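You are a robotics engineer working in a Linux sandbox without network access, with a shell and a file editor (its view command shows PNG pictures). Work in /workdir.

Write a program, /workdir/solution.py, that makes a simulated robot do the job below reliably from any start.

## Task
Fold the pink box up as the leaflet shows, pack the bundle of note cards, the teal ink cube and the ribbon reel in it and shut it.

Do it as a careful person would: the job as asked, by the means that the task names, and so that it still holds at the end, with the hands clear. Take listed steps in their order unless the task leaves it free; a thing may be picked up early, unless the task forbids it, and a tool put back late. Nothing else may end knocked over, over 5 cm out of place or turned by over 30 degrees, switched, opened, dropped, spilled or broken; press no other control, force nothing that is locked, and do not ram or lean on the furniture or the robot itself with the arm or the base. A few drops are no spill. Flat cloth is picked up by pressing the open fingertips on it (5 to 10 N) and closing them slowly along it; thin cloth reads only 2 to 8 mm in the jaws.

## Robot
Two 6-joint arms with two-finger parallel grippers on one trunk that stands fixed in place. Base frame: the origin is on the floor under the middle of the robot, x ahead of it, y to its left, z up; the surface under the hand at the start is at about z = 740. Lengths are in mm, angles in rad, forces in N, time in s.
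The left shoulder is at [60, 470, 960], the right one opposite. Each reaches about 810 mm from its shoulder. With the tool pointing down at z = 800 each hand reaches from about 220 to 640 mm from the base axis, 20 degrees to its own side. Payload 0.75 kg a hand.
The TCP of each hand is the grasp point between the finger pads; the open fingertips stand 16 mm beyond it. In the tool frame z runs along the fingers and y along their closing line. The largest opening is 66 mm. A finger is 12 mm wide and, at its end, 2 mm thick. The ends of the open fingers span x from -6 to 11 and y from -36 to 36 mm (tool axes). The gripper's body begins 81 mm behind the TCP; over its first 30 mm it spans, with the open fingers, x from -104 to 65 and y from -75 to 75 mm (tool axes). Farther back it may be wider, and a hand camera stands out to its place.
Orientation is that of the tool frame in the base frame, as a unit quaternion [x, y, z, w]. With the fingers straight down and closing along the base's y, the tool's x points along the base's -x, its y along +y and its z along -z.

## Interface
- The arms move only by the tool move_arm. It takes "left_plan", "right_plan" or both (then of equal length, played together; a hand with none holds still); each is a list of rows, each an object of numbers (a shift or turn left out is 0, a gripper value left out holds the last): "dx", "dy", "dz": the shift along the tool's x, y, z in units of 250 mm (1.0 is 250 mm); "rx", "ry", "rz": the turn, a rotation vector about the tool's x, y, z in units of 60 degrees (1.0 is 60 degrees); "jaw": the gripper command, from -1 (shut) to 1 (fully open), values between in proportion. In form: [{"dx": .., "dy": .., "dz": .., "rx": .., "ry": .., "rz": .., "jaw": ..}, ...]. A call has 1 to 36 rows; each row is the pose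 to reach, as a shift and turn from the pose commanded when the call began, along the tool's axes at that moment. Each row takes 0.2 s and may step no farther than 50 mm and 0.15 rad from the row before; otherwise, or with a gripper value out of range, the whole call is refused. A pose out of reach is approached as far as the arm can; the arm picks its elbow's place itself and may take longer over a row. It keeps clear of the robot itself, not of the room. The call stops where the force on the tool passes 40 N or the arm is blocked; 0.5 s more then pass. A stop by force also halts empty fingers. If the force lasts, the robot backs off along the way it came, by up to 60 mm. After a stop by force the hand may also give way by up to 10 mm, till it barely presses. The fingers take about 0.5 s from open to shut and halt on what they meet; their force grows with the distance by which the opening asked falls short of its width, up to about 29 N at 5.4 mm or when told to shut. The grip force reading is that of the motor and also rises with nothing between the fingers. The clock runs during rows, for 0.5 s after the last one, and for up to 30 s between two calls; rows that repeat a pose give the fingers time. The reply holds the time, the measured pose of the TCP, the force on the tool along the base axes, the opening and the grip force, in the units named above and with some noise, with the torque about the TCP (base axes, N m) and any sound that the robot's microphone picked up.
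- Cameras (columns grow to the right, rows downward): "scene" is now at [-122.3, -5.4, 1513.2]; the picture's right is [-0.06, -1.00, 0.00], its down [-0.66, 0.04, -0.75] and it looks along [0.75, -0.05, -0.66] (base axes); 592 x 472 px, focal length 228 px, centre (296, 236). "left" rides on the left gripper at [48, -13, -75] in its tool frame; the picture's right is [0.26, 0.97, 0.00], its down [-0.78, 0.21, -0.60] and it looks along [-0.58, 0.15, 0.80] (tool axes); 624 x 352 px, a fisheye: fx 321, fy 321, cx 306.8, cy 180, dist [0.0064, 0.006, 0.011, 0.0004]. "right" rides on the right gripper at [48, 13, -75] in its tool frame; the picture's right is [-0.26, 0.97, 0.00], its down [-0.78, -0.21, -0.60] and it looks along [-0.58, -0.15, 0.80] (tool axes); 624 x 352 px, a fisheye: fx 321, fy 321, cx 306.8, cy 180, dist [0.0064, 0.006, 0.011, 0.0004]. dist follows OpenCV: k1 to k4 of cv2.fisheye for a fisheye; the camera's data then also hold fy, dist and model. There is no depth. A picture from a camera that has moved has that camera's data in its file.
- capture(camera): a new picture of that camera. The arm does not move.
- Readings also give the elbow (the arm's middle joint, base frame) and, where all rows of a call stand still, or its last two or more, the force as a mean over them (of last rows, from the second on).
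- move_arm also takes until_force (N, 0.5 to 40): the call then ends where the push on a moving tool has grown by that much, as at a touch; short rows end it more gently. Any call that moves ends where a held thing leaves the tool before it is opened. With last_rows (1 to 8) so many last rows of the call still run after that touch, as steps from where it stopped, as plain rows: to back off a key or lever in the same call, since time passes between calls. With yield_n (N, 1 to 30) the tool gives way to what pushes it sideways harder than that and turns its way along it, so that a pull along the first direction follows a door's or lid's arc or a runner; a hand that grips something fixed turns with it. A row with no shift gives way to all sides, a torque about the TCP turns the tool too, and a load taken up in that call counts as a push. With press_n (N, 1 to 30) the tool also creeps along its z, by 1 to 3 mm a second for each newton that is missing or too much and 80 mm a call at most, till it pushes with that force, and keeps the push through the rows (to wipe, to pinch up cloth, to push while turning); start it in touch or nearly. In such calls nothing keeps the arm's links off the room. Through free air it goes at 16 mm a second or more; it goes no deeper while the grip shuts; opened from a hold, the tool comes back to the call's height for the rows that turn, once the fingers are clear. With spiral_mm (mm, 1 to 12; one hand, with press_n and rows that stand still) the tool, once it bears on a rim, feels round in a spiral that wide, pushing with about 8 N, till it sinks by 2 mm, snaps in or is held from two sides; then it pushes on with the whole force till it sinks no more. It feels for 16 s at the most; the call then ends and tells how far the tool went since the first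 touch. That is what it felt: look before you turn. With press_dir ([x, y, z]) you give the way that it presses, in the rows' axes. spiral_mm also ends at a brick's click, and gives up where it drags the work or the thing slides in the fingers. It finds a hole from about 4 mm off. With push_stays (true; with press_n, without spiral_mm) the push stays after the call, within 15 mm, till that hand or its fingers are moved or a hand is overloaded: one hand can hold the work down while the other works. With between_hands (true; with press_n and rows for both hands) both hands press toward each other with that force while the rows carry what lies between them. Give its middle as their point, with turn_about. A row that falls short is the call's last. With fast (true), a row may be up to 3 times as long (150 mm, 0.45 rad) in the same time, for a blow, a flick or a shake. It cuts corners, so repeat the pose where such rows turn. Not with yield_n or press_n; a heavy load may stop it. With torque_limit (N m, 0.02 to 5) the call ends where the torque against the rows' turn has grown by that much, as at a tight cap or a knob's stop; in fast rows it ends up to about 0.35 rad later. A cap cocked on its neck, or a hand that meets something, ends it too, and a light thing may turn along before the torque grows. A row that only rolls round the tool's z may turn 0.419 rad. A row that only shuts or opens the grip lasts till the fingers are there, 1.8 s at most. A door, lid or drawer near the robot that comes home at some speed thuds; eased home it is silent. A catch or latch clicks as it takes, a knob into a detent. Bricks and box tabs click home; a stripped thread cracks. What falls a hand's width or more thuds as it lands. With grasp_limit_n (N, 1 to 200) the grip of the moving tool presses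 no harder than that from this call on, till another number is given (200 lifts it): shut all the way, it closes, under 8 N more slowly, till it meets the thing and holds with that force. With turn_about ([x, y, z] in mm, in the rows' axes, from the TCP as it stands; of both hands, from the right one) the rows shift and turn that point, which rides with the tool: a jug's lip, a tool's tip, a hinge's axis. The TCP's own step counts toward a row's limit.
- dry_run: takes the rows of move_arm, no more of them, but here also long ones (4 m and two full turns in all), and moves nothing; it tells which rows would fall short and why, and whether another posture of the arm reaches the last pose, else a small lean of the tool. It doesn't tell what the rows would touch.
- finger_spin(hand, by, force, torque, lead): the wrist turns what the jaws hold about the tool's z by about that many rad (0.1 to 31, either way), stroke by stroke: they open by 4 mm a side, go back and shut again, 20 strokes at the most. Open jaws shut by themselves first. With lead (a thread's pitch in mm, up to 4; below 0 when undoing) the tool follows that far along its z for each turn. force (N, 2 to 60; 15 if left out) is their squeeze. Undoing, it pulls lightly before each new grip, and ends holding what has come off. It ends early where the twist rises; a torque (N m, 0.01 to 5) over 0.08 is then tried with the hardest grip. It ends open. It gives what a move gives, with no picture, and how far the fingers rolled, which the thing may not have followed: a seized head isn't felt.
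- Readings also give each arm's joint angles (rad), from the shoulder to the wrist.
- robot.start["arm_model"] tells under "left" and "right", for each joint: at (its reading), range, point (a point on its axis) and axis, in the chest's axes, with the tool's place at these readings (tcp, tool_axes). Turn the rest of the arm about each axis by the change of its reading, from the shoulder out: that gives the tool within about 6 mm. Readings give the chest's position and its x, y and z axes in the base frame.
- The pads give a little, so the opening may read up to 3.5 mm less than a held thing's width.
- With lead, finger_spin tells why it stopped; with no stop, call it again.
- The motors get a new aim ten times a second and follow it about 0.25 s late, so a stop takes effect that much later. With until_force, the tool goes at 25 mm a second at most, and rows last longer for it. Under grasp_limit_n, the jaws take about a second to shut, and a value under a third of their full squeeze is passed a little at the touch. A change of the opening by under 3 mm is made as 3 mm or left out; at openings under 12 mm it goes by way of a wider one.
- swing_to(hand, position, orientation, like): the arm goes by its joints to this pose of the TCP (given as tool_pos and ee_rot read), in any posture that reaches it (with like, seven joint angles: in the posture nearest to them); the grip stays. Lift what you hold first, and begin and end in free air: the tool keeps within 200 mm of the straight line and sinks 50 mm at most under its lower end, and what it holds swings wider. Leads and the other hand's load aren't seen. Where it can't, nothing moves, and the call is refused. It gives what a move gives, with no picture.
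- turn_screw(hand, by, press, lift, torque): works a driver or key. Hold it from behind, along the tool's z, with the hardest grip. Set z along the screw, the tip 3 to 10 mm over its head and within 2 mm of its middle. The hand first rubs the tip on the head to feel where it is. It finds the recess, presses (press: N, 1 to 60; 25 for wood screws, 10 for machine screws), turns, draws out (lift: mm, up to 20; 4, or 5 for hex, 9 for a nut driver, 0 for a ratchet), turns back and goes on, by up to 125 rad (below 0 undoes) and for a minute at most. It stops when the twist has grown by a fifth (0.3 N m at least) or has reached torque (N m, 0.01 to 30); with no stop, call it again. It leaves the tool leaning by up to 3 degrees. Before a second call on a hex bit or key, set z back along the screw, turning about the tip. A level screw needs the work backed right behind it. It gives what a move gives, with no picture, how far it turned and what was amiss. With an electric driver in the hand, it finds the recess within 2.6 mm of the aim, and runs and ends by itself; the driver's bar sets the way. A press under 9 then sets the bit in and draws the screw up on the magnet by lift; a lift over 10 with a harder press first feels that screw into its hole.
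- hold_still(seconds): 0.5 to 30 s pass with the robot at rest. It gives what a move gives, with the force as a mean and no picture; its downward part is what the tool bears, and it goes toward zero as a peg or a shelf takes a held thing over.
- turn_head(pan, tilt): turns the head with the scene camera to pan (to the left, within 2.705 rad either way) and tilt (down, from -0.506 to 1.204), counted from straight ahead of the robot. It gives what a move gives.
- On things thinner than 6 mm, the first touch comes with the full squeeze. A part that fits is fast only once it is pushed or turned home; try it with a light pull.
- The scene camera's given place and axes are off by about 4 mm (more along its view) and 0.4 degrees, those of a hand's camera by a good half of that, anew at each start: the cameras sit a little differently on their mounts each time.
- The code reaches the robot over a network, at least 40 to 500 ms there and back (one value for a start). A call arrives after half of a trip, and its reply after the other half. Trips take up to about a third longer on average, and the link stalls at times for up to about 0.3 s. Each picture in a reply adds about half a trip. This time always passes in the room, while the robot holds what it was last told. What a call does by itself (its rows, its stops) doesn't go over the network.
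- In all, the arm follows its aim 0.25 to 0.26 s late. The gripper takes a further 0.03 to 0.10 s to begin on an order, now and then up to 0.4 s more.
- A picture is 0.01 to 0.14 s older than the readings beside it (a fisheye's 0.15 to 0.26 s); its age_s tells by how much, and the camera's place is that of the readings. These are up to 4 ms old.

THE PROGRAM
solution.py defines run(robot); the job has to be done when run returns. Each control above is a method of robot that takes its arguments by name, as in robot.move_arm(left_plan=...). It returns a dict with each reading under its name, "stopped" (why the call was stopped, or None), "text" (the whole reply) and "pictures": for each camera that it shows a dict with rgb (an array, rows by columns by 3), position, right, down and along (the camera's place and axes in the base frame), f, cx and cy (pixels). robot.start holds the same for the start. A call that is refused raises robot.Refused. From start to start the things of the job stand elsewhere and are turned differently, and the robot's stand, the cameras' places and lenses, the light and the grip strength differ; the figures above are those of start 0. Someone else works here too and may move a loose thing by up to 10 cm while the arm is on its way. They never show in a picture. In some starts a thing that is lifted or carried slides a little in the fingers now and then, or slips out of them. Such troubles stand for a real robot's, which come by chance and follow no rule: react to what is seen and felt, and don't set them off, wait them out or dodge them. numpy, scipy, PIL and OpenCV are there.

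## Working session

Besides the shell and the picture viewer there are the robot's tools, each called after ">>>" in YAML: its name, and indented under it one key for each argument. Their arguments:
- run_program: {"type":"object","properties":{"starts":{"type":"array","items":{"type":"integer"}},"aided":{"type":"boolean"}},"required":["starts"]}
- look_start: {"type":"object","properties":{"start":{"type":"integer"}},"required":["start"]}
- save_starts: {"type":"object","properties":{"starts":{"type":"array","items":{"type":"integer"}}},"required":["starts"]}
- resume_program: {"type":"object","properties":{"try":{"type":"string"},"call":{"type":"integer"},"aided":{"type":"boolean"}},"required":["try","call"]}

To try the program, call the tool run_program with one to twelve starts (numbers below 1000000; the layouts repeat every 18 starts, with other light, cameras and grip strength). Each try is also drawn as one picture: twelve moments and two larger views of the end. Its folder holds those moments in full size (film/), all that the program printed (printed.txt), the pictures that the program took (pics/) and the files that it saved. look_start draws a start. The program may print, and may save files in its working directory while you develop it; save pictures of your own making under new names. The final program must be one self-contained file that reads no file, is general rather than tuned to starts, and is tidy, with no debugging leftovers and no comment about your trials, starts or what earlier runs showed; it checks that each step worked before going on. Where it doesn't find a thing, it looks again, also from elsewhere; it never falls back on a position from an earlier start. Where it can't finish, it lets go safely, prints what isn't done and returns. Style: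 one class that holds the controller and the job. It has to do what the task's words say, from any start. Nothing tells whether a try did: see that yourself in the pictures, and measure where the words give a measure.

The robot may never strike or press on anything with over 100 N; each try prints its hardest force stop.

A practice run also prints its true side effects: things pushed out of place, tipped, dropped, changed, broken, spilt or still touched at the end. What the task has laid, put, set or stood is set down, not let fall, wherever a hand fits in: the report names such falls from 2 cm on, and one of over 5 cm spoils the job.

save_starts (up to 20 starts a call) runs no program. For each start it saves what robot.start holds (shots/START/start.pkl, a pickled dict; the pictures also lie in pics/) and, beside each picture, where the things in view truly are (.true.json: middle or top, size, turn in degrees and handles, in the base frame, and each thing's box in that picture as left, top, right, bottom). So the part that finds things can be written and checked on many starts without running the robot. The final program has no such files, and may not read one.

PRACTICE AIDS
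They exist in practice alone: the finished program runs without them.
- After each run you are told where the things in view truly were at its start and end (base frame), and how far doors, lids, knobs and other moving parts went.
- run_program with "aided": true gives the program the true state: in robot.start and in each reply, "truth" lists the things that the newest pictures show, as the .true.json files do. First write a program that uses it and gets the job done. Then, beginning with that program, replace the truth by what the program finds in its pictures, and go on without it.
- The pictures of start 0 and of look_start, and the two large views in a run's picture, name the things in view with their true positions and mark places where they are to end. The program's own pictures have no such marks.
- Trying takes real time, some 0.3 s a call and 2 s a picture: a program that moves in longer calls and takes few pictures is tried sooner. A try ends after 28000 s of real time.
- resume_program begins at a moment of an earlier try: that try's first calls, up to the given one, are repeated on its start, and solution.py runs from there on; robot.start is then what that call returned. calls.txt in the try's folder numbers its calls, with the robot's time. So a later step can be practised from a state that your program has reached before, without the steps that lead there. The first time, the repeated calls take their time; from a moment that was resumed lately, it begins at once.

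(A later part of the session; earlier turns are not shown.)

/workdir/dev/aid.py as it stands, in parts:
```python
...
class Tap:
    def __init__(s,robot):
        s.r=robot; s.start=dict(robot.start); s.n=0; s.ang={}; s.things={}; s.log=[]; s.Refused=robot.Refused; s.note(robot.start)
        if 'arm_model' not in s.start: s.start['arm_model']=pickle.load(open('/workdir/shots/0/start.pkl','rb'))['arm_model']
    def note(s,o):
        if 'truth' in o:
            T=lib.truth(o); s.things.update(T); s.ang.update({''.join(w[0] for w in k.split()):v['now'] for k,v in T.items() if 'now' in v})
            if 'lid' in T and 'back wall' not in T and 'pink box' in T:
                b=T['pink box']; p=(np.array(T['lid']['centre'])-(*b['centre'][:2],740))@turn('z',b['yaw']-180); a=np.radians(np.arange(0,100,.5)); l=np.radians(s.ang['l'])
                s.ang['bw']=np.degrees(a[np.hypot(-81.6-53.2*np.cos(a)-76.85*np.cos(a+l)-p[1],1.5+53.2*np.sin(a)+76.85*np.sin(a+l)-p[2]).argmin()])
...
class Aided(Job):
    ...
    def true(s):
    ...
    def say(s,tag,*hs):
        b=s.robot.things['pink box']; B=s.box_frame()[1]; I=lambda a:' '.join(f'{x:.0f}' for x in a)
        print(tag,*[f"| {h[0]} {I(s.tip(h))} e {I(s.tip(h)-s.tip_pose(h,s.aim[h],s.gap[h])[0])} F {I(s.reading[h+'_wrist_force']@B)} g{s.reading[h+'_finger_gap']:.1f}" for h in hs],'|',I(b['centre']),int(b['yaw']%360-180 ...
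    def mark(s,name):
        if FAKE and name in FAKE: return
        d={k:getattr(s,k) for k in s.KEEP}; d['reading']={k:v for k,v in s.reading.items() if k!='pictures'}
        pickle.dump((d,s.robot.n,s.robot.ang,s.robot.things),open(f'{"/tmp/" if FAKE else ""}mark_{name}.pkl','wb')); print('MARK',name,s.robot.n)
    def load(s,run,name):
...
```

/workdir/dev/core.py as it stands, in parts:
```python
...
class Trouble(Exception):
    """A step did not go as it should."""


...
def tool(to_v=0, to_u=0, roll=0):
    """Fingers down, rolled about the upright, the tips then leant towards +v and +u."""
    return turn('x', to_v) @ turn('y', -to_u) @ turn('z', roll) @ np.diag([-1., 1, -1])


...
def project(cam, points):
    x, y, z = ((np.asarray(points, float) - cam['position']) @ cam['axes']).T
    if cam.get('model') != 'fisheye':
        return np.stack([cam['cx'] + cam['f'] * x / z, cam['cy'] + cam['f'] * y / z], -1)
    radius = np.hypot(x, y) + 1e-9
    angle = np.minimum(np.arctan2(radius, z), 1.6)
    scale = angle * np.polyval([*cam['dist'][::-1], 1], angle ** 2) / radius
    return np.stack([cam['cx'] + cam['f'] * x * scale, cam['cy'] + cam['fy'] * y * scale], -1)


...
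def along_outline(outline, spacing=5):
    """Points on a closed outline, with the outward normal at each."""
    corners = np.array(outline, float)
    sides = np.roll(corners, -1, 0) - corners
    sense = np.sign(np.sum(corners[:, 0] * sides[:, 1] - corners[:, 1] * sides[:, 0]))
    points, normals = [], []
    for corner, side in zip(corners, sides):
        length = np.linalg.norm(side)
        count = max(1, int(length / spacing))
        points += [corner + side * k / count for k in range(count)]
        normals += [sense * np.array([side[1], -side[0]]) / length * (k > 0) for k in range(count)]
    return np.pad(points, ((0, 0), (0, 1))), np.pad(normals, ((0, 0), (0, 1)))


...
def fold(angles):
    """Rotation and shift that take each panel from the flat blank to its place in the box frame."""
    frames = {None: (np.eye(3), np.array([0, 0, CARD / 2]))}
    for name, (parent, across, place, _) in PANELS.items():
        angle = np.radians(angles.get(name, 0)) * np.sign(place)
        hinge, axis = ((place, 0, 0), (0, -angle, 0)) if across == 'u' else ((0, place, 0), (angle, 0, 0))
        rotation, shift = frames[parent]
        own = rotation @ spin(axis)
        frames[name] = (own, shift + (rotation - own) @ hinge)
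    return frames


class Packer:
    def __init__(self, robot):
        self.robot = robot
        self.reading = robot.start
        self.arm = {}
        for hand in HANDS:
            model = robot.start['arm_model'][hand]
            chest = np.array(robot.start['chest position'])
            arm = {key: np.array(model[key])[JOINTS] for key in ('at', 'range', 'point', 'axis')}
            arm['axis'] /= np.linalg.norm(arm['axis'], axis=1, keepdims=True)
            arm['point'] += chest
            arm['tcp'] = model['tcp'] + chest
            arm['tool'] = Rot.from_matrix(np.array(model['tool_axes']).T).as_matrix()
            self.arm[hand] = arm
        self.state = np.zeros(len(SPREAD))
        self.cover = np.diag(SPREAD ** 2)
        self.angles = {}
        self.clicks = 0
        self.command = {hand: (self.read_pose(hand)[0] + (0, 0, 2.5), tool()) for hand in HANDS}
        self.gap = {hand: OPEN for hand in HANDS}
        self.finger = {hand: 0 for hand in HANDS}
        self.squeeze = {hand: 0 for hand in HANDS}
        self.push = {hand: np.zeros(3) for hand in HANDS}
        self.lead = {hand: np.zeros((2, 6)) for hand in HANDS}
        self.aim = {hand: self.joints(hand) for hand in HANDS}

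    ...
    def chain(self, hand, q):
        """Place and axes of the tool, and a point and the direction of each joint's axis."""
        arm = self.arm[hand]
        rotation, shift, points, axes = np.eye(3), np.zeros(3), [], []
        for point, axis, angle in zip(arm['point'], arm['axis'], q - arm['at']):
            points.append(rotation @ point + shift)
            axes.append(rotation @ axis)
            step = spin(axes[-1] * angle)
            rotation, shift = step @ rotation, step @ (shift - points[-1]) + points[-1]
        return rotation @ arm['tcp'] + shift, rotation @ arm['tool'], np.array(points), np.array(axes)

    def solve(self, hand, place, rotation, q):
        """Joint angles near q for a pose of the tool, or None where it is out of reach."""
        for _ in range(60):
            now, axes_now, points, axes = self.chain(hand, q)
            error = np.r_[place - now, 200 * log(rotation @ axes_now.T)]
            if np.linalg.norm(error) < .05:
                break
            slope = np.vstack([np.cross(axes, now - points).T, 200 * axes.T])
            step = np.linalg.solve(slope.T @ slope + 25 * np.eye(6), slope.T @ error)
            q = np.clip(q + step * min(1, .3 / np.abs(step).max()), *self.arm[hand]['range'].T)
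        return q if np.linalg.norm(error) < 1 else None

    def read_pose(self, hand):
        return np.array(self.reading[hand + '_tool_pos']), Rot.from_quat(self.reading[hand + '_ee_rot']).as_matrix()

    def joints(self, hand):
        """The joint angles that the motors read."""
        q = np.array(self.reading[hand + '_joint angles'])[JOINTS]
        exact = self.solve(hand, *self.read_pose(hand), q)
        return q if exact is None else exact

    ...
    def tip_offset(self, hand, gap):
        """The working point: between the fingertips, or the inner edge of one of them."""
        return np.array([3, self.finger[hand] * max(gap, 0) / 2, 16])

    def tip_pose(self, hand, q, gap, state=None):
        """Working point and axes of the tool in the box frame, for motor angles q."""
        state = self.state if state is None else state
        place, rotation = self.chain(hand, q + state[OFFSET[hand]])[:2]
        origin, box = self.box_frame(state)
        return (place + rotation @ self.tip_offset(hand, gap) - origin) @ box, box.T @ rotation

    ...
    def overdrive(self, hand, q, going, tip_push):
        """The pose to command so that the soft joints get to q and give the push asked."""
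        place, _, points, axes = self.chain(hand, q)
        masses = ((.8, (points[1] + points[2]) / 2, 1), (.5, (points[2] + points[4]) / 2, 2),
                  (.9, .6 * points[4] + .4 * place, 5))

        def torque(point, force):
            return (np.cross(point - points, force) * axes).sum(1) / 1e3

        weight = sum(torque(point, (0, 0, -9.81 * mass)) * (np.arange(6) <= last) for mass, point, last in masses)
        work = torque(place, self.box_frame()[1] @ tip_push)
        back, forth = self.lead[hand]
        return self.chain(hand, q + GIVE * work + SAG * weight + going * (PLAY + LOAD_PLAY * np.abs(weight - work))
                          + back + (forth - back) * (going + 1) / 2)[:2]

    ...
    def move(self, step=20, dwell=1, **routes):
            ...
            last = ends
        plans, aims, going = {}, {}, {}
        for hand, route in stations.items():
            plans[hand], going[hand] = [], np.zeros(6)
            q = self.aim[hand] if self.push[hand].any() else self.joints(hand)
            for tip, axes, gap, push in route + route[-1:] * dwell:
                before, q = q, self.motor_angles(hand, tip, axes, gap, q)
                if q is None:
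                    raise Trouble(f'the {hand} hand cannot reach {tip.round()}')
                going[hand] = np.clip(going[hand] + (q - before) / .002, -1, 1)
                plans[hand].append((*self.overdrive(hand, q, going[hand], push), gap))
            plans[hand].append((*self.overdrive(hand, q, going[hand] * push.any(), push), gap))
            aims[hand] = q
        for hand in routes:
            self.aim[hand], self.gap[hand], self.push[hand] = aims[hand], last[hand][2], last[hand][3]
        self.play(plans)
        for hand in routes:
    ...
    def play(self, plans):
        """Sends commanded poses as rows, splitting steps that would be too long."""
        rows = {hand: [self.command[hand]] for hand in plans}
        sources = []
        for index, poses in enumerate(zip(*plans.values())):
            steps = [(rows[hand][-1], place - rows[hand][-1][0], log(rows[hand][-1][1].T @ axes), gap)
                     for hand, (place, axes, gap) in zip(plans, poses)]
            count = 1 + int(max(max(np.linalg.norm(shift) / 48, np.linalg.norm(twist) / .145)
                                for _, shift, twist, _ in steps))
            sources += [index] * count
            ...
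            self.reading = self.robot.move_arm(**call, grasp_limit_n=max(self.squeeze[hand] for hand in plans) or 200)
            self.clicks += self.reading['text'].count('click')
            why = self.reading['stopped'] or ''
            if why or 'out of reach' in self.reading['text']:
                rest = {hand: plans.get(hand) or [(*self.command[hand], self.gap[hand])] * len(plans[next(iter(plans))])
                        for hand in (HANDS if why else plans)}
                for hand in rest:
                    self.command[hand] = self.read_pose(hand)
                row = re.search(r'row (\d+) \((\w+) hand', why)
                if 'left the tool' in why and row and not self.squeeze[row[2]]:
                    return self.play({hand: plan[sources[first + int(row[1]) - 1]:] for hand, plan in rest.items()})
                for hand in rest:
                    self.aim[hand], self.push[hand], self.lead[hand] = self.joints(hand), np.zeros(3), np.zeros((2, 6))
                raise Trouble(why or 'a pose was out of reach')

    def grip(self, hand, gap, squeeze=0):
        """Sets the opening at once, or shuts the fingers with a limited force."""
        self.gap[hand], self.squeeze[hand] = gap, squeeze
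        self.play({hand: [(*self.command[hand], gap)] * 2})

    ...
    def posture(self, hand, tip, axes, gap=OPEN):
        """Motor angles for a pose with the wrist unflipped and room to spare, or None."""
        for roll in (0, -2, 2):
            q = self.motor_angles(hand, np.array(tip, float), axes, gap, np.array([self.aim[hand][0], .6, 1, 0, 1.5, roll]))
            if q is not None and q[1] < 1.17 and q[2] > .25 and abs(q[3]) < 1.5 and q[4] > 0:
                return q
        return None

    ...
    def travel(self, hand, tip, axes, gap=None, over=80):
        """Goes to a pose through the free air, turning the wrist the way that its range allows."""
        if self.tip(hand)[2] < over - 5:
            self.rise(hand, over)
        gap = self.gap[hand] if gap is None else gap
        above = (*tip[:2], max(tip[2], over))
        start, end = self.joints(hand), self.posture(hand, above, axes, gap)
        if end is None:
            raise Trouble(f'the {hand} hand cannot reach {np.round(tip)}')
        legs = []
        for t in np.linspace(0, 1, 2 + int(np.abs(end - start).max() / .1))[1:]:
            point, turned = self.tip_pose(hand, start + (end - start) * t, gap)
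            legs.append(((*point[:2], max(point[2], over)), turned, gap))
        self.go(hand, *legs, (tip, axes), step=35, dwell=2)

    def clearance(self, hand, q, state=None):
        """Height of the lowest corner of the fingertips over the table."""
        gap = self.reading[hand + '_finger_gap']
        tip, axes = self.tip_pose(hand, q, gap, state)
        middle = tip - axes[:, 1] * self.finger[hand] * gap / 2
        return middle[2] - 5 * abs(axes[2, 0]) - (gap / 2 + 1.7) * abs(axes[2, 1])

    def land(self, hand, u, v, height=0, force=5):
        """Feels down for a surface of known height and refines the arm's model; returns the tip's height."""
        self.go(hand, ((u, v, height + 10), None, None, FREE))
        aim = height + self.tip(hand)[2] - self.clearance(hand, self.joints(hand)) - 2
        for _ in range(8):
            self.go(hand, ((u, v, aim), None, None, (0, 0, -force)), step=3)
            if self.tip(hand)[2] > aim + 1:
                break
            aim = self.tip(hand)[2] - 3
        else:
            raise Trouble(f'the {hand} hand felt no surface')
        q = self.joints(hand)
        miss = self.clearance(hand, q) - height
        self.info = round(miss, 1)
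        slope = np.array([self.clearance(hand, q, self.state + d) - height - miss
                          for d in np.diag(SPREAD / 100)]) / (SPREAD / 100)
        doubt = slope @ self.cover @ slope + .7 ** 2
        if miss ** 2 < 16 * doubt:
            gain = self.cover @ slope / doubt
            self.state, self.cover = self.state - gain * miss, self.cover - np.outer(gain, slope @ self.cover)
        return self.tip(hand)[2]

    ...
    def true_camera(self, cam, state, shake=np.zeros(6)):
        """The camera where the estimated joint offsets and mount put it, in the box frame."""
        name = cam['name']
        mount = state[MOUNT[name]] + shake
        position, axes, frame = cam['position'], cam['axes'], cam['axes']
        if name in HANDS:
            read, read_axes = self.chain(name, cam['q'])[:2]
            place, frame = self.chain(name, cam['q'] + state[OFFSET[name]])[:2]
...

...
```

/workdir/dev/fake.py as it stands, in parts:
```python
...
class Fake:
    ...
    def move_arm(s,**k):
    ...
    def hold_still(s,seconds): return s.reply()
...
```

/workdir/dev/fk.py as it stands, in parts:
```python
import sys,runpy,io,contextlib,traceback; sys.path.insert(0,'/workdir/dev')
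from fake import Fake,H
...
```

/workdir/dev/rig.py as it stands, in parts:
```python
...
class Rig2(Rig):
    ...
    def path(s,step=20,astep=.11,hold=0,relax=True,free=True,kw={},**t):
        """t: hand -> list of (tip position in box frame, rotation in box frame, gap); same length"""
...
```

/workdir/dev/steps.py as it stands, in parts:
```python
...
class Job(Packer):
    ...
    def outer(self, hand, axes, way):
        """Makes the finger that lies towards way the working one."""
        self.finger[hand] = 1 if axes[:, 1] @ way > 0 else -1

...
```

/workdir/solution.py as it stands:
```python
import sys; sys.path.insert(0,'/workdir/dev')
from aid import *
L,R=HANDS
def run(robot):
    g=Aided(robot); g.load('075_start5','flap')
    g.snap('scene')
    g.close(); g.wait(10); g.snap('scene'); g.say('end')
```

```bash
cd /workdir && mkdir -p dev/old && cp dev/core.py dev/steps.py dev/aid.py dev/fk.py dev/old/ && cat > dev/packer.py <<'E'
"""Folds the pink mailer box, packs the three goods in it and shuts it.

One filter holds the box's place, the angle of every crease and the errors of the arms and cameras. It is
kept up to date by matching the card's outline to pictures. The job is planned in the box's own frame: u runs
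across the box (away from the robot), v towards its front wall, z up from the table. Lengths are in mm,
forces in N and the angles of creases and tools in degrees.
"""
import itertools
import re

import cv2
import numpy as np
from scipy.spatial.transform import Rotation as Rot

LEFT, RIGHT = HANDS = ('left', 'right')
OTHER = {LEFT: RIGHT, RIGHT: LEFT}
TABLE = 740.0
BOARD = 9.0
CARD = 3.0
WALL = 57.0
OPEN = 66.0
FREE = (0, 0, 0)
UP = np.array([0, 0, 1.])
TRIES = 5

# The arm's moving joints, and how far each one trails its command (rad).
JOINTS = [0, 1, 3, 4, 5, 6]
SAG = np.array([0, -3.3, -1.5, -7, -4, 0]) / 1e3            # per N m of weight
PLAY = np.array([2.8, 9.5, 4.5, 3.1, 3.2, 3.8]) / 1e3       # by friction
LOAD_PLAY = np.array([0, 1.65, 1.1, 0, 0, 0]) / 1e3         # more friction per N m
GIVE = np.array([6, 3.8, 3, 28, 8, 28]) / 1e3               # per N m of push


def both(half):
    return half + [(-u, v) for u, v in half[::-1]]


# The flat blank. Each panel has a parent, the coordinate that is constant along its crease, the value of
# that coordinate, and an outline. su and sv are the signs of u and v on which a panel lies.
PANELS = {
    'floor': (None, 'v', 0, both([(91.5, 81.6), (91.5, -81.6)])),
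    'front': ('floor', 'v', 81.6, both([(93, 134.8), (93, 81.6)])),
    'rim': ('front', 'v', 134.8, both([(90, 141.4), (90, 134.8)])),
    'inner': ('rim', 'v', 141.4, both([(33, 194), (35, 197), (66, 197), (68, 194), (85.5, 194), (89, 141.4)])),
    'back': ('floor', 'v', -81.6, both([(90, -81.6), (90, -134.8)])),
    'lid': ('back', 'v', -134.8, both([(87.5, -134.8), (87.5, -288.5)])),
    'flap': ('lid', 'v', -288.5, both([(82, -288.5), (71, -333)])),
    **{('side', su): ('floor', 'u', su * 91.5, [(su * u, v) for u, v in [
        (91.5, 79.5), (145, 79.5), (145, -79.5), (91.5, -79.5)]]) for su in (1, -1)},
    **{('wing', su): ('lid', 'u', su * 87.3, [(su * u, v) for u, v in [
        (87.3, -143), (98, -147), (108, -155), (120, -170), (132, -191), (132, -265), (87.3, -281)]])
       for su in (1, -1)},
    **{('ear', su, sv): (('side', su), 'v', sv * 78.2, [(su * u, sv * v) for u, v in [
        (94.5, 78.2), (94.5, 139.5), (133, 139.5), (143, 118), (143, 78.2)]]) for su in (1, -1) for sv in (1, -1)},
}
CREASES = list(PANELS)[1:]

# The goods: width in the jaws, length, and place in the box.
CARDS, CUBE, REEL = 'bundle of note cards', 'teal ink cube', 'ribbon reel'
GOODS = {CARDS: (52, 80, (31, 12)), CUBE: (34, 34, (-35, 30)), REEL: (46, 46, (-32, -40))}
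GOODS_HEIGHT = 16.0
MAT_COLOUR = (115, 160, 135)

# Layout of the filter's state, with the doubt in each quantity at the start.
BOX = slice(0, 3)
OFFSET = {LEFT: slice(3, 9), RIGHT: slice(15, 21)}
MOUNT = {LEFT: slice(9, 15), RIGHT: slice(21, 27), 'scene': slice(27, 33)}
ANGLES = slice(33, 33 + len(CREASES))
ARM_SPREAD = [.02, .02, .03, .05, .04, .05] + [2.5] * 3 + [.004] * 3
SPREAD = np.array([30, 30, .15] + ARM_SPREAD * 2 + [4, 4, 5] + [.007] * 3 + [.3] * len(CREASES))
SHAKE = np.array([.4] * 3 + [.002] * 3)

# Where the box stands (base x, y) while its sides are folded, and from the front wall on.
FIRST_PLACE = (405, -182)
SECOND_PLACE = (350, -90)


class Trouble(Exception):
    """A step did not go as it should."""


def turn(axis, degrees):
    return Rot.from_euler(axis, degrees, degrees=True).as_matrix()


def spin(vector):
    return cv2.Rodrigues(np.asarray(vector, float))[0]


def log(rotation):
    return Rot.from_matrix(rotation).as_rotvec()


def cos_sin(degrees):
    return np.cos(np.radians(degrees)), np.sin(np.radians(degrees))


def tool(to_v=0, to_u=0, roll=0):
    """Fingers down, rolled about the upright, the tips then leant towards +v and +u."""
    return turn('x', to_v) @ turn('y', -to_u) @ turn('z', roll) @ np.diag([-1., 1, -1])


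def project(cam, points):
    x, y, z = np.moveaxis((points - cam['position']) @ cam['axes'], -1, 0)
    if cam.get('model') != 'fisheye':
        scale = cam['f'] / np.maximum(z, 1)
        return np.stack([cam['cx'] + x * scale, cam['cy'] + y * scale], -1)
    radius = np.hypot(x, y) + 1e-9
    angle = np.minimum(np.arctan2(radius, z), 1.6)
    scale = angle * np.polyval([*cam['dist'][::-1], 1], angle ** 2) / radius
    return np.stack([cam['cx'] + cam['f'] * x * scale, cam['cy'] + cam['fy'] * y * scale], -1)


def sample(image, pixels):
    x, y = np.moveaxis(pixels, -1, 0).astype(np.float32)
    return cv2.remap(image.astype(np.float32), x, y, cv2.INTER_LINEAR)


def level_grid(us, vs, height):
    return np.stack(np.meshgrid(us, vs, [height], indexing='ij'), -1)[:, :, 0]


def morph(mask, how, size):
    return cv2.morphologyEx(mask.astype(np.uint8), how, np.ones((size, size), np.uint8)) > 0


def along_outline(outline, spacing=5):
    """Points on a closed outline, with the outward normal at each."""
    corners = np.array(outline, float)
    sides = np.roll(corners, -1, 0) - corners
    sense = np.sign(np.sum(corners[:, 0] * sides[:, 1] - corners[:, 1] * sides[:, 0]))
    points, normals = [], []
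    for corner, side in zip(corners, sides):
        length = np.linalg.norm(side)
        count = max(1, int(length / spacing))
        points += [corner + side * k / count for k in range(count)]
        normals += [sense * np.array([side[1], -side[0]]) / length * (k > 0) for k in range(count)]
    return np.pad(points, ((0, 0), (0, 1))), np.pad(normals, ((0, 0), (0, 1)))


OUTLINES = {name: along_outline(panel[3]) for name, panel in PANELS.items()}


def fold(angles):
    """Rotation and shift that take each panel from the flat blank to its place in the box frame."""
    frames = {None: (np.eye(3), CARD / 2 * UP)}
    for name, (parent, across, place, _) in PANELS.items():
        angle = np.radians(angles.get(name, 0)) * np.sign(place)
        crease, axis = ((place, 0, 0), (0, -angle, 0)) if across == 'u' else ((0, place, 0), (angle, 0, 0))
        rotation, shift = frames[parent]
        own = rotation @ spin(axis)
        frames[name] = (own, shift + (rotation - own) @ crease)
    return frames


def on_panel(name, point, angles):
    """Where a point of the flat blank lies when it is folded."""
    rotation, shift = fold(angles)[name]
    return rotation @ point + shift


def faces(eye, angles):
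    """For each panel the outline of the face that a camera sees, and its outward normals."""
    frames = fold(angles)
    for name, (points, normals) in OUTLINES.items():
        rotation, shift = frames[name]
        points = points @ rotation.T + shift
        towards = rotation[:, 2] * np.sign((eye['position'] - points[0]) @ rotation[:, 2])
        yield points + towards * CARD / 2, normals @ rotation.T


def silhouette(eye, angles, shape):
    mask = np.zeros(shape, np.uint8)
    for face, _ in faces(eye, angles):
        cv2.fillPoly(mask, [np.round(project(eye, face) * 8).astype(np.int32)], 1, shift=3)
    return mask.astype(np.float32)


def top_of(name, heading, step):
    """How white, teal and yellow a thing and the ground round it look from above."""
    width, length, _ = GOODS[name]
    span = np.arange(-(length * .6 + 8), length * .6 + 8.1, step)
    along, across, _ = np.moveaxis(level_grid(span - span.mean(), span - span.mean(), 0) @ turn('z', heading), -1, 0)
    radius = np.hypot(along, across)
    body = (np.abs(along) < length / 2) & (np.abs(across) < width / 2)
    layers = {CARDS: (.85 * body, 0 * body, 0 * body), CUBE: (0 * body, body, 0 * body),
              REEL: ((17 < radius) & (radius < 23), 0 * body, (7 < radius) & (radius < 17))}[name]
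    return cv2.GaussianBlur(np.dstack(layers).astype(np.float32), (0, 0), 1.5)


class Packer:
    """The controller and the job."""

    def __init__(self, robot):
        self.robot = robot
        self.reading = robot.start
        self.arm = {}
        for hand in HANDS:
            model = robot.start['arm_model'][hand]
            chest = np.array(robot.start['chest position'])
            arm = {key: np.array(model[key])[JOINTS] for key in ('at', 'range', 'point', 'axis')}
            arm['axis'] /= np.linalg.norm(arm['axis'], axis=1, keepdims=True)
            arm['point'] += chest
            arm['tcp'] = model['tcp'] + chest
            arm['tool'] = Rot.from_matrix(np.array(model['tool_axes']).T).as_matrix()
            self.arm[hand] = arm
        self.state = np.zeros(len(SPREAD))
        self.cover = np.diag(SPREAD ** 2)
        self.unsure = set()                                      # creases that have been worked since the last look
        self.command = {hand: (self.read_pose(hand)[0] + 2.5 * UP, tool()) for hand in HANDS}
        self.aim = {hand: self.joints(hand) for hand in HANDS}   # the motor angles that the command is meant to give
        self.lead = {hand: np.zeros((2, 6)) for hand in HANDS}   # learnt lag of each joint, going back and forth
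        self.push = {hand: np.zeros(3) for hand in HANDS}
        self.gap = {hand: OPEN for hand in HANDS}
        self.squeeze = {hand: 0 for hand in HANDS}
        self.finger = {hand: 0 for hand in HANDS}                # the working finger: -1, 1, or 0 for between them
        self.clicks = 0

    # ------------------------------------------------------------------ kinematics

    def chain(self, hand, q):
        """Place and axes of the tool, and a point and the direction of each joint's axis."""
        arm = self.arm[hand]
        rotation, shift, points, axes = np.eye(3), np.zeros(3), [], []
        for point, axis, angle in zip(arm['point'], arm['axis'], q - arm['at']):
            points.append(rotation @ point + shift)
            axes.append(rotation @ axis)
            step = spin(axes[-1] * angle)
            rotation, shift = step @ rotation, step @ (shift - points[-1]) + points[-1]
        return rotation @ arm['tcp'] + shift, rotation @ arm['tool'], np.array(points), np.array(axes)

    def solve(self, hand, place, rotation, q):
        """Joint angles near q for a pose of the tool, or None where it is out of reach."""
        for _ in range(60):
            now, axes_now, points, axes = self.chain(hand, q)
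            error = np.r_[place - now, 200 * log(rotation @ axes_now.T)]
            if np.linalg.norm(error) < .05:
                break
            slope = np.vstack([np.cross(axes, now - points).T, 200 * axes.T])
            step = np.linalg.solve(slope.T @ slope + 25 * np.eye(6), slope.T @ error)
            q = np.clip(q + step * min(1, .3 / np.abs(step).max()), *self.arm[hand]['range'].T)
        return q if np.linalg.norm(error) < 1 else None

    def read_pose(self, hand):
        return np.array(self.reading[hand + '_tool_pos']), Rot.from_quat(self.reading[hand + '_ee_rot']).as_matrix()

    def opening(self, hand):
        return self.reading[hand + '_finger_gap']

    def joints(self, hand):
        """The joint angles that the motors read."""
        q = np.array(self.reading[hand + '_joint angles'])[JOINTS]
        exact = self.solve(hand, *self.read_pose(hand), q)
        return q if exact is None else exact

    def box_frame(self, state=None):
        x, y, yaw = (self.state if state is None else state)[BOX]
        return np.array([x, y, TABLE]), spin(yaw * UP)

    def from_base(self, point, axes=np.eye(3)):
        """A pose given as base x, y and height over the table, in the box frame."""
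        origin, box = self.box_frame()
        return (point + TABLE * UP - origin) @ box, box.T @ axes

    def tip_offset(self, hand, gap):
        """The working point: between the fingertips, or the inner edge of one of them."""
        return np.array([3, self.finger[hand] * max(gap, 0) / 2, 16])

    def tip_pose(self, hand, q, gap, state=None):
        """Working point and axes of the tool in the box frame, for motor angles q."""
        state = self.state if state is None else state
        place, rotation = self.chain(hand, q + state[OFFSET[hand]])[:2]
        origin, box = self.box_frame(state)
        return (place + rotation @ self.tip_offset(hand, gap) - origin) @ box, box.T @ rotation

    def tip(self, hand):
        return self.tip_pose(hand, self.joints(hand), self.opening(hand))[0]

    def clearance(self, hand, state=None):
        """Height of the lowest corner of the fingertips over the table."""
        gap = self.opening(hand)
        tip, axes = self.tip_pose(hand, self.joints(hand), gap, state)
        middle = tip - axes[:, 1] * self.finger[hand] * gap / 2
        return middle[2] - 5 * abs(axes[2, 0]) - (gap / 2 + 1.7) * abs(axes[2, 1])

    def motor_angles(self, hand, tip, rotation, gap, near):
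        origin, box = self.box_frame()
        place = origin + box @ (tip - rotation @ self.tip_offset(hand, gap))
        offset = self.state[OFFSET[hand]]
        q = self.solve(hand, place, box @ rotation, near + offset)
        return None if q is None else q - offset

    def posture(self, hand, tip, axes, gap=OPEN):
        """Motor angles for a pose with the wrist unflipped and room to spare, or None."""
        for roll in (0, -2, 2):
            near = np.array([self.aim[hand][0], .6, 1, 0, 1.5, roll])
            q = self.motor_angles(hand, np.array(tip, float), axes, gap, near)
            if q is not None and q[1] < 1.17 and q[2] > .25 and abs(q[3]) < 1.5 and q[4] > 0:
                return q
        return None

    def overdrive(self, hand, q, going, tip_push):
        """The pose to command so that the soft joints get to q and give the push asked."""
        place, _, points, axes = self.chain(hand, q)
        masses = ((.8, (points[1] + points[2]) / 2, 1), (.5, (points[2] + points[4]) / 2, 2),
                  (.9, .6 * points[4] + .4 * place, 5))

        def torque(point, force):
            return (np.cross(point - points, force) * axes).sum(1) / 1e3

        weight = sum(torque(point, -9.81 * mass * UP) * (np.arange(6) <= last) for mass, point, last in masses)
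        work = torque(place, self.box_frame()[1] @ tip_push)
        back, forth = self.lead[hand]
        return self.chain(hand, q + GIVE * work + SAG * weight + going * (PLAY + LOAD_PLAY * np.abs(weight - work))
                          + back + (forth - back) * (going + 1) / 2)[:2]

    # ------------------------------------------------------------------ motion

    def move(self, step=20, dwell=1, **routes):
        """Runs routes of (tip, axes, gap, push) in the box frame; what is None or left out stays as it is."""
        stations = {hand: [] for hand in routes}
        last = {hand: (*self.tip_pose(hand, self.aim[hand], self.gap[hand]), self.gap[hand], self.push[hand])
                for hand in routes}
        for legs in zip(*routes.values()):
            ends = {hand: [old if new is None else np.array(new, float)
                           for old, new in zip(last[hand], [*leg, None, None, None])]
                    for hand, leg in zip(routes, legs)}
            count = int(np.ceil(max(max(np.linalg.norm(end[0] - last[hand][0]) / step,
                                        np.linalg.norm(log(last[hand][1].T @ end[1])) / .11,
                                        np.linalg.norm(end[3] - last[hand][3]) / 4, 1)
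                                    for hand, end in ends.items())))
            for hand, (tip, axes, gap, push) in ends.items():
                tip0, axes0, gap0, push0 = last[hand]
                stations[hand] += [(tip0 + (tip - tip0) * t, axes0 @ spin(log(axes0.T @ axes) * t),
                                    gap0 + (gap - gap0) * t, push0 + (push - push0) * t)
                                   for t in np.arange(1, count + 1) / count]
            last = ends
        plans, aims, going = {}, {}, {}
        for hand, route in stations.items():
            plans[hand], going[hand] = [], np.zeros(6)
            q = self.aim[hand] if self.push[hand].any() else self.joints(hand)
            for tip, axes, gap, push in route + route[-1:] * dwell:
                before, q = q, self.motor_angles(hand, tip, axes, gap, q)
                if q is None:
                    raise Trouble(f'the {hand} hand cannot reach {tip.round()}')
                going[hand] = np.clip(going[hand] + (q - before) / .002, -1, 1)
                plans[hand].append((*self.overdrive(hand, q, going[hand], push), gap))
            plans[hand].append((*self.overdrive(hand, q, going[hand] * push.any(), push), gap))
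            aims[hand] = q
        for hand in routes:
            self.aim[hand], self.gap[hand], self.push[hand] = aims[hand], last[hand][2], last[hand][3]
        self.play(plans)
        for hand in routes:
            if not self.push[hand].any():
                lag = np.clip(aims[hand] - self.joints(hand), -.01, .01) * (np.abs(going[hand]) > .9)
                self.lead[hand] += lag * np.array([.3 - .15 * going[hand], .3 + .15 * going[hand]])

    def row(self, hand, place, axes, gap):
        place0, axes0 = self.command[hand]
        jaw = -1 if self.squeeze[hand] else np.clip(2 * gap / OPEN - 1, -1, 1)
        values = np.r_[(place - place0) @ axes0 / 250, log(axes0.T @ axes) / np.radians(60), jaw]
        return dict(zip(('dx', 'dy', 'dz', 'rx', 'ry', 'rz', 'jaw'), values.tolist()))

    def play(self, plans):
        """Sends commanded poses as rows, splitting steps that would be too long."""
        rows = {hand: [self.command[hand]] for hand in plans}
        sources = []
        for index, poses in enumerate(zip(*plans.values())):
            steps = [(rows[hand][-1], place - rows[hand][-1][0], log(rows[hand][-1][1].T @ axes), gap)
                     for hand, (place, axes, gap) in zip(plans, poses)]
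            count = 1 + int(max(max(np.linalg.norm(shift) / 48, np.linalg.norm(twist) / .145)
                                for _, shift, twist, _ in steps))
            sources += [index] * count
            for hand, (row, shift, twist, gap) in zip(plans, steps):
                rows[hand] += [(row[0] + shift * t, row[1] @ spin(twist * t), gap)
                               for t in np.arange(1, count + 1) / count]
        for first in range(0, len(sources), 36):
            parts = {hand: rows[hand][first + 1:first + 37] for hand in plans}
            self.reading = self.robot.move_arm(
                **{hand + '_plan': [self.row(hand, *pose) for pose in part] for hand, part in parts.items()},
                grasp_limit_n=max(self.squeeze[hand] for hand in plans) or 200)
            self.command.update({hand: part[-1][:2] for hand, part in parts.items()})
            self.clicks += self.reading['text'].count('click')
            why = self.reading['stopped'] or ''
            if why or 'out of reach' in self.reading['text']:
                # A stop takes the command of both hands back to where they are.
                rest = {hand: plans.get(hand) or [(*self.command[hand], self.gap[hand])] * (sources[-1] + 1)
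                        for hand in (HANDS if why else plans)}
                self.command.update({hand: self.read_pose(hand) for hand in rest})
                row = re.search(r'row (\d+) \((\w+) hand', why)
                if 'left the tool' in why and row and not self.squeeze[row[2]]:
                    return self.play({hand: plan[sources[first + int(row[1]) - 1]:] for hand, plan in rest.items()})
                for hand in rest:
                    self.aim[hand], self.push[hand] = self.joints(hand), np.zeros(3)
                raise Trouble(why or 'a pose was out of reach')

    def go(self, hand, *legs, **how):
        self.move(**{hand: legs}, **how)

    def press(self, hand, force):
        self.go(hand, (None, None, None, force))

    def wait(self, seconds):
        self.reading = self.robot.hold_still(seconds=seconds)

    def grip(self, hand, gap, squeeze=0):
        """Sets the opening at once, or shuts the fingers with a limited force."""
        self.gap[hand], self.squeeze[hand] = gap, squeeze
        self.play({hand: [(*self.command[hand], gap)] * 2})

    def check_grip(self, hand, what, least=1):
        if self.opening(hand) < least:
            raise Trouble(f'the {what} is not in the {hand} hand')

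    def outer(self, hand, axes, way):
        """Makes the finger that lies towards way the working one."""
        self.finger[hand] = 1 if axes[:, 1] @ way > 0 else -1

    def rise(self, hand, height):
        u, v, z = self.tip(hand)
        self.go(hand, ((u, v, z), None, None, FREE), ((u, v, max(z, height)),))

    def travel(self, hand, tip, axes, gap=None, over=80):
        """Goes to a pose through the free air, turning the wrist the way that its range allows."""
        gap = self.gap[hand] if gap is None else gap
        end = self.posture(hand, (*tip[:2], max(tip[2], over)), axes, gap)
        if end is None:
            raise Trouble(f'the {hand} hand cannot reach {np.round(tip)}')
        if self.tip(hand)[2] < over - 5:
            self.rise(hand, over)
        start, legs = self.joints(hand), []
        for t in np.linspace(0, 1, 2 + int(np.abs(end - start).max() / .1))[1:]:
            point, turned = self.tip_pose(hand, start + (end - start) * t, gap)
            legs.append(((*point[:2], max(point[2], over)), turned, gap))
        self.go(hand, *legs, (tip, axes), step=35, dwell=2)

    def over_lid(self):
        return self.place('flap', (0, -333))[2] + 25

    def park(self, hand):
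        """Takes a hand out of the other one's way and out of the head camera's view."""
        self.finger[hand] = 0
        tip, axes = self.from_base((300, 400, 210) if hand == LEFT else (360, -480, 220), tool(0, 0, -60))
        if np.linalg.norm(self.tip(hand) - tip) > 25:
            self.travel(hand, tip, axes, over=110 if hand == LEFT else max(110, self.over_lid()))

    def feel(self, hand, u, v, height, force=5):
        """Feels down for a surface at about that height; returns the height of the tip on it."""
        self.go(hand, ((u, v, height + 10), None, None, FREE))
        aim = height + self.tip(hand)[2] - self.clearance(hand) - 2
        for _ in range(8):
            self.go(hand, ((u, v, aim), None, None, -force * UP), step=3)
            if self.tip(hand)[2] > aim + 1:
                return self.tip(hand)[2]
            aim = self.tip(hand)[2] - 3
        raise Trouble(f'the {hand} hand felt no surface')

    def land(self, hand, u, v, height=0, force=5):
        """Feels down for a surface of known height, which refines the arm's model too."""
        self.feel(hand, u, v, height, force)
        miss = self.clearance(hand) - height
        slope = np.array([(self.clearance(hand, self.state + nudge) - height - miss) / nudge.sum()
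                          for nudge in np.diag(SPREAD / 100)])
        doubt = slope @ self.cover @ slope + .7 ** 2
        if miss ** 2 < 16 * doubt:
            gain = self.cover @ slope / doubt
            self.state, self.cover = self.state - gain * miss, self.cover - np.outer(gain, slope @ self.cover)
        return self.tip(hand)[2]

    # ------------------------------------------------------------------ sight

    def angles(self, state=None):
        return dict(zip(CREASES, (self.state if state is None else state)[ANGLES]))

    def angle(self, crease):
        return self.angles()[crease]

    def place(self, panel, point):
        return on_panel(panel, (*point, 0), self.angles())

    def assume(self, crease, angle, spread=8):
        index = ANGLES.start + CREASES.index(crease)
        self.cover[index] = self.cover[:, index] = 0
        self.state[index], self.cover[index, index] = angle, spread ** 2

    def expect(self, crease, angle):
        """Notes where a crease should come to rest; the next look tries other angles as well."""
        self.assume(crease, angle)
        self.unsure.add(crease)

    def picture(self, name):
        """A new picture with its camera. 'clear' marks where it shows the card or the mat under it."""
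        shot = self.robot.capture(camera=name)['pictures'][name]
        red, green, blue = cv2.split(cv2.GaussianBlur(shot['rgb'].astype(np.float32), (0, 0), .7))
        light, rose = red + green + blue + 1, red + blue - 2 * green
        dark = light < .4 * np.percentile(light, 80)
        pink, mat = (rose > .06 * light) & ~dark, (rose < -.045 * light) & (green > red) & ~dark
        clear = morph(pink | mat, cv2.MORPH_CLOSE, 11) & ~morph(morph(dark, cv2.MORPH_OPEN, 7), cv2.MORPH_DILATE, 7)
        return dict(shot, name=name, position=np.array(shot['position']), q=name in HANDS and self.joints(name),
                    axes=np.array([shot[key] for key in ('right', 'down', 'along')]).T,
                    rose=rose, dark=dark, pink=pink, mat=mat, clear=clear, vote=pink.astype(np.float32) - mat)

    def eye(self, cam, state=None, shake=np.zeros(6)):
        """The camera where the estimated joint offsets and mount put it, in the box frame."""
        state = self.state if state is None else state
        name = cam['name']
        mount = state[MOUNT[name]] + shake
        position, axes, frame = cam['position'], cam['axes'], cam['axes']
        if name in HANDS:
            read, read_axes = self.chain(name, cam['q'])[:2]
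            place, frame = self.chain(name, cam['q'] + state[OFFSET[name]])[:2]
            position, axes = place + frame @ read_axes.T @ (position - read), frame @ read_axes.T @ axes
        origin, box = self.box_frame(state)
        return dict(cam, position=(position + frame @ mount[:3] - origin) @ box, axes=box.T @ axes @ spin(mount[3:]))

    def search(self, cam):
        """Finds the box's rough place anywhere on the table, by its silhouette."""
        step, half, best = 5, 75, (-np.inf, None)
        span = np.arange(-2 * half, 2 * half + 1) * step
        for yaw in np.radians(np.arange(-180, 180, 4)):
            state = np.r_[FIRST_PLACE, yaw, self.state[BOX.stop:]]
            eye = self.eye(cam, state)
            u, v, z = eye['position']
            plumb = dict(position=eye['position'], axes=tool(0, 0, -90), f=z / step, cx=half + v / step, cy=half + u / step)
            votes = cv2.matchTemplate(sample(cam['vote'], project(eye, level_grid(span, span, 0))),
                                      silhouette(plumb, self.angles(), (2 * half + 1,) * 2), cv2.TM_CCORR)
            if votes.max() > best[0]:
                shift = (np.array(np.unravel_index(votes.argmax(), votes.shape)) - half) * step
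                best = votes.max(), np.r_[FIRST_PLACE + spin(yaw * UP)[:2, :2] @ shift, yaw]
        self.state[BOX] = best[1]
        self.cover[BOX] = self.cover[:, BOX] = 0
        self.cover[BOX, BOX] = np.diag(SPREAD[BOX] ** 2)

    def scan(self, cams):
        """Sets the unsure creases to the angles whose silhouette suits the pictures best."""
        creases, angles, eyes = list(self.unsure), self.angles(), [self.eye(cam) for cam in cams]
        expected = np.array([angles[crease] for crease in creases])

        def merit(trial):
            drawn = {**angles, **dict(zip(creases, trial))}
            area = sum((silhouette(eye, drawn, eye['vote'].shape) * eye['vote']).sum()
                       * (np.linalg.norm(eye['position']) / eye['f']) ** 2 for eye in eyes)
            return area - 4 * np.abs(trial - expected).sum()

        choices = np.linspace(0, 100, min(26, int(300 ** (1 / len(creases)))))
        trials = [expected, *map(np.array, itertools.product(choices, repeat=len(creases)))]
        for crease, angle in zip(creases, max(trials, key=merit)):
            self.assume(crease, angle)

    def fit(self, cam):
        """Matches the card's outline to a picture and updates the filter; False if they do not agree."""
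        size = len(self.state)
        prior = np.r_[self.state, np.zeros(6)]
        known = np.diag(np.r_[np.zeros(size), SHAKE ** -2.])
        known[:size, :size] = np.linalg.inv(self.cover)
        nudges = np.diag(np.r_[SPREAD, SHAKE] / 100)

        def view(x):
            return self.eye(cam, x[:size], x[size:]), self.angles(x)

        def outline(x, outward=0):
            eye, angles = view(x)
            return project(eye, np.vstack([face + outward * out for face, out in faces(eye, angles)]))

        x = prior
        for radius in (25, 15, 10, 6, 4, 4) if cam['name'] in HANDS else (8, 6, 4, 3, 3):
            pixels = outline(x)
            across = (np.roll(pixels, -1, 0) - pixels) @ [[0, 1], [-1, 0]]
            outward = np.sign((across * (outline(x, 1) - pixels)).sum(1))
            across *= (outward / (np.linalg.norm(across, axis=1) + 1e-9))[:, None]
            beside = pixels[:, None] + across[:, None] * np.array([[-3.], [3]])
            drawn = sample(silhouette(*view(x), cam['pink'].shape), beside)
            due = (drawn[:, 0] > .9) & (drawn[:, 1] < .1) & (sample(cam['clear'], beside).min(1) > .9)
            steps = np.arange(-radius - 3, radius + 3.1, .5)
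            lines = pixels[:, None] + across[:, None] * steps[:, None]
            rose, pink, clear = (sample(cam[key], lines) for key in ('rose', 'pink', 'clear'))
            drop = (rose[:, 4:-8] - rose[:, 8:-4]).clip(0)
            score = drop * (pink[:, :-12] > .9) * (pink[:, 12:] < .1) * (clear[:, 12:] > .9)
            weight = drop ** 2 * (np.abs(np.arange(score.shape[1]) - score.argmax(1)[:, None]) <= 3)
            found = pixels + across * (weight @ steps[6:-6] / (weight.sum(1) + 1e-9))[:, None]
            seen = due & (score.max(1) > 15)
            slope = np.array([((outline(x + d) - pixels) * across).sum(1)[seen] / d.sum() for d in nudges]).T
            for _ in range(4):
                miss = ((outline(x) - found) * across).sum(1)[seen]
                trust = .5 / (1 + (miss / (radius / 6)) ** 2)
                total = known + slope.T @ (slope * trust[:, None])
                x = x - np.linalg.solve(total, slope.T @ (trust * miss) + known @ (x - prior))
        matched = (np.abs(miss) < 1.5).sum()
        self.shown = (pixels, found, due, seen, matched)  #D
        if matched < 15 or matched < .6 * due.sum():
            return False
        self.state, self.cover = x[:size], np.linalg.inv(total)[:size, :size]
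        return True

    def look(self, *hands):
        """Brings the filter up to date from the head's camera and from those of the hands named."""
        cams = [self.picture(name) for name in ('scene', *hands)]
        drift = np.zeros(len(self.state))
        drift[BOX], drift[ANGLES] = (3, 3, .02), 1.5 * (np.abs(self.state[ANGLES]) > 5)
        self.cover += np.diag(drift ** 2)
        if self.unsure:
            self.scan(cams)
        if not self.fit(cams[0]):
            raise Trouble('the box is not as it should be')
        for cam in cams[1:]:
            self.fit(cam)
        self.unsure.clear()

    def lookouts(self, hand):
        """Pictures of the table: from the head, then from a hand that goes along over it."""
        yield self.picture('scene')
        for y in (-300, -150, 0) if hand == RIGHT else (250, 100, -50):
            for x in (350, 480):
                self.travel(hand, *self.from_base((x, y, 240), tool(0, 20)), OPEN, over=230)
                yield self.picture(hand)

    def survey(self):
        """Clears the view and finds the box afresh."""
        for hand in HANDS:
            self.park(hand)
        for cam in self.lookouts(RIGHT):
            for _ in range(2):
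                self.search(cam)
                if self.unsure:
                    self.scan([cam])
                if self.fit(cam):
                    return self.park(RIGHT)
        raise Trouble('the box is not to be seen')

    def spot(self, name, cam, near=None):
        """The middle and heading of one of the goods in a picture, or None."""
        step = 2 if near is None else 1
        middle, half = (self.from_base((430, 50, 0))[0], 400) if near is None else (near, 130)
        us, vs = (centre + np.arange(-half, half + 1, step) for centre in middle[:2])
        ground = np.median(cam['rgb'][cam['mat']], 0) if cam['mat'].sum() > 500 else MAT_COLOUR
        pixels = project(self.eye(cam), level_grid(us, vs, BOARD + GOODS_HEIGHT))
        red, green, blue = cv2.split(sample(cam['rgb'] / ground * MAT_COLOUR, pixels))
        hues = np.dstack([(np.minimum(np.minimum(red, green), blue) - 150) / 45,
                          ((np.minimum(green, blue) - red) / (green + 30) - .2) / .25,
                          ((np.minimum(red, green) - blue) / (green + 30) - .28) / .2]).clip(0, 1)
        best = (.35, None)
        for heading in {CARDS: range(-90, 90, 4), CUBE: range(-45, 45, 5), REEL: [0]}[name]:
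            top = top_of(name, heading, step)
            match = 1 - cv2.matchTemplate(hues, top, cv2.TM_SQDIFF) / (top ** 2).sum()
            if match.max() > best[0]:
                row, column = np.array(np.unravel_index(match.argmax(), match.shape)) + (len(top) - 1) / 2
                best = match.max(), (np.array([us[0] + row * step, vs[0] + column * step]), heading)
        self.info = best[0]  #D
        return best[1]

    def free_to(self):
        """How far to the left (base y) the mat is bare ahead of the box's first place."""
        cam = self.picture('scene')
        ys = np.arange(-60, 100, 2)
        ground = self.from_base(level_grid(FIRST_PLACE[0] + np.arange(-90, 91, 2), ys, BOARD))[0]
        taken = sample(~(cam['pink'] | cam['mat'] | cam['dark']), project(self.eye(cam), ground)) > .5
        return ys[morph(taken, cv2.MORPH_OPEN, 11).any(0)].min(initial=ys[-1])
E
cat > /tmp/t1.py <<'E'
import sys,time,pickle,json; sys.path.insert(0,'/workdir/dev')
from packer import *
np.set_printoptions(precision=1,suppress=True)
class R:
    def __init__(s,n): s.start=pickle.load(open(f'shots/{n}/start.pkl','rb'))
    def capture(s,camera): return s.start
for n in range(18):
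    T={}
    for c in ('left','right','scene'): T.update({t['name']:t for t in json.load(open(f'shots/{n}/pics/000_{c}.true.json'))['things']})
    g=Packer(R(n)); t=time.time(); cam=g.picture('scene'); g.search(cam); t1=time.time(); a=g.state[:3]*1; ok=g.fit(cam); b=T['pink box']; tr=np.array([*b['centre'][:2],b['yaw']%360-180])
    out=f"{n} {a*[1,1,57.3]-tr} {g.state[:3]*[1,1,57.3]-tr} {ok} {g.shown[4]}/{g.shown[2].sum()} free {g.free_to()}"
    o,B=g.box_frame()
    for c in (cam,g.picture('left')):
      out+=' |'
      for name in GOODS:
        s=g.spot(name,c,None if c is cam else (np.array(T[name]['centre'])-o)@B)
        out+=f' {g.info:.2f}'+('' if s is None else f"{(B[:2,:2]@s[0]+o[:2]-T[name]['centre'][:2]).round().astype(int)}"+('' if name==REEL else f"{(s[1]+g.state[2]*57.3-T[name]['yaw']+45)%90-45:.0f}"))
    print(out.replace('[ ','[').replace('  ',' '))
print(t1-t,time.time()-t1)
E
python3 /tmp/t1.py
```

```text
0 [-1. 0. 1.] [1.4 0.4 0.8] True 183/183 free 98 | 0.82[-2 3]-1 0.92[-4 1]-2 0.58[-1 1] | 0.54[-15  3]3 0.55[-12  3]-37 0.84[-10 -4]
1 [3. 1.3 2. ] [-3.5 2.7 0.3] True 216/216 free 98 | 0.82[-3 4]-2 0.92[-6 3]3 0.35 | 0.81[12 0]-2 0.94[13 -3]-2 0.67[18 -4]
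2 [-7.1 1. -2. ] [-7.2 -1.7 -0.6] True 244/251 free 70 | 0.75[-6 1]0 0.92[-7 -1]0 0.63[-5 -1] | 0.82[4 18]0 0.95[4 19]0 0.83[5 18]
3 [11.7 3.4 0. ] [-0.5 5.6 0.4] True 259/261 free 84 | 0.79[-1 7]2 0.93[-5 7]-3 0.63[0 8] | 0.84[-10 -5]-2 0.76[-13 -3]2 0.49[-14 -6]
4 [1. 0. -1.] [-5.3 -3.3 -0.6] True 261/264 free 98 | 0.83[-1 -1]-1 0.90[-4 -2]0 0.57[0 -2] | 0.35 0.94[-1 8]5 0.80[-2 11]
5 [1.4 -2.5 0. ] [-6.6 -0.8 -0.4] True 262/264 free 98 | 0.80[-5 1]2 0.92[-8 1]-0 0.53[-5 1] | 0.79[-21 -12]2 0.35 0.35
6 [2.9 3.9 1. ] [5.4 4. 0.4] True 215/217 free 56 | 0.66[3 6]-2 0.93[0 4]0 0.67[4 5] | 0.81[16 2]2 0.95[13 1]0 0.82[15 0]
7 [17. -2. 0.] [8.4 2.1 0.5] True 186/187 free 66 | 0.74[ 94 -376]-19 0.87[4 1]2 0.41[7 4] | 0.81[27 -31]-7 0.93[18 -24]-3 0.75[16 -17]
8 [-3.3 -5.3 -1. ] [-4. -2.4 0.1] True 262/263 free 98 | 0.83[-3 -3]1 0.92[-5 -4]0 0.63[-2 -2] | 0.83[-4 10]1 0.95[-4 11]0 0.35
9 [-1.1 13. -2. ] [-1.5 9.2 0.2] True 239/242 free 98 | 0.85[1 11]-1 0.89[-1 8]-2 0.55[1 11] | 0.86[20 19]-1 0.95[15 20]-2 0.76[14 21]
10 [4.7 1. -0. ] [5.3 -1.1 0.6] True 203/203 free 20 | 0.82[5 -2]-1 0.90[2 -2]-2 0.70[5 -1] | 0.82[9 1]-1 0.95[7 5]-2 0.41[9 9]
11 [0.1 1.6 2. ] [1.5 -0.4 -0.2] True 227/229 free 98 | 0.79[3 0]1 0.94[1 -1]1 0.63[3 2] | 0.79[4 -5]1 0.94[1 -6]1 0.81[1 -7]
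12 [-3.4 -3.3 0. ] [-2.1 -3.7 -0.7] True 215/218 free 98 | 0.84[-2 -3]-2 0.93[-6 -5]-6 0.68[-1 -3] | 0.35 0.94[-23 -27]4 0.35
13 [6.4 8.5 -1. ] [6.5 5.7 -0.2] True 231/232 free 98 | 0.82[7 7]2 0.90[5 6]2 0.57[8 8] | 0.35 0.35 0.65[-17 22]
14 [-4.7 2.8 1. ] [-2.1 -2.3 0.4] True 246/249 free 84 | 0.81[-2 -2]-1 0.92[-3 -1]-1 0.65[-2 0] | 0.80[-16 10]-1 0.94[-13 12]-1 0.50[-9 15]
15 [2.8 1. 1. ] [2.2 1.2 0.8] True 192/193 free 48 | 0.81[1 2]3 0.90[-3 0]2 0.61[-1 3] | 0.80[7 13]3 0.95[5 11]2 0.81[6 10]
16 [-11.  6.  2.] [-3.8 0.9 0.5] True 255/256 free 76 | 0.84[-4 1]2 0.93[-6 0]-5 0.66[-3 2] | 0.71[ 6 -13]2 0.70[ 0 -15]5 0.74[ 1 -19]
17 [1.2 2. 3. ] [1.7 5. 0.9] True 239/243 free 68 | 0.82[0 7]1 0.94[-5 5]1 0.69[0 6] | 0.40[-10  4]5 0.95[-9 0]1 0.35
0.5428688526153564 2.1543760299682617
```

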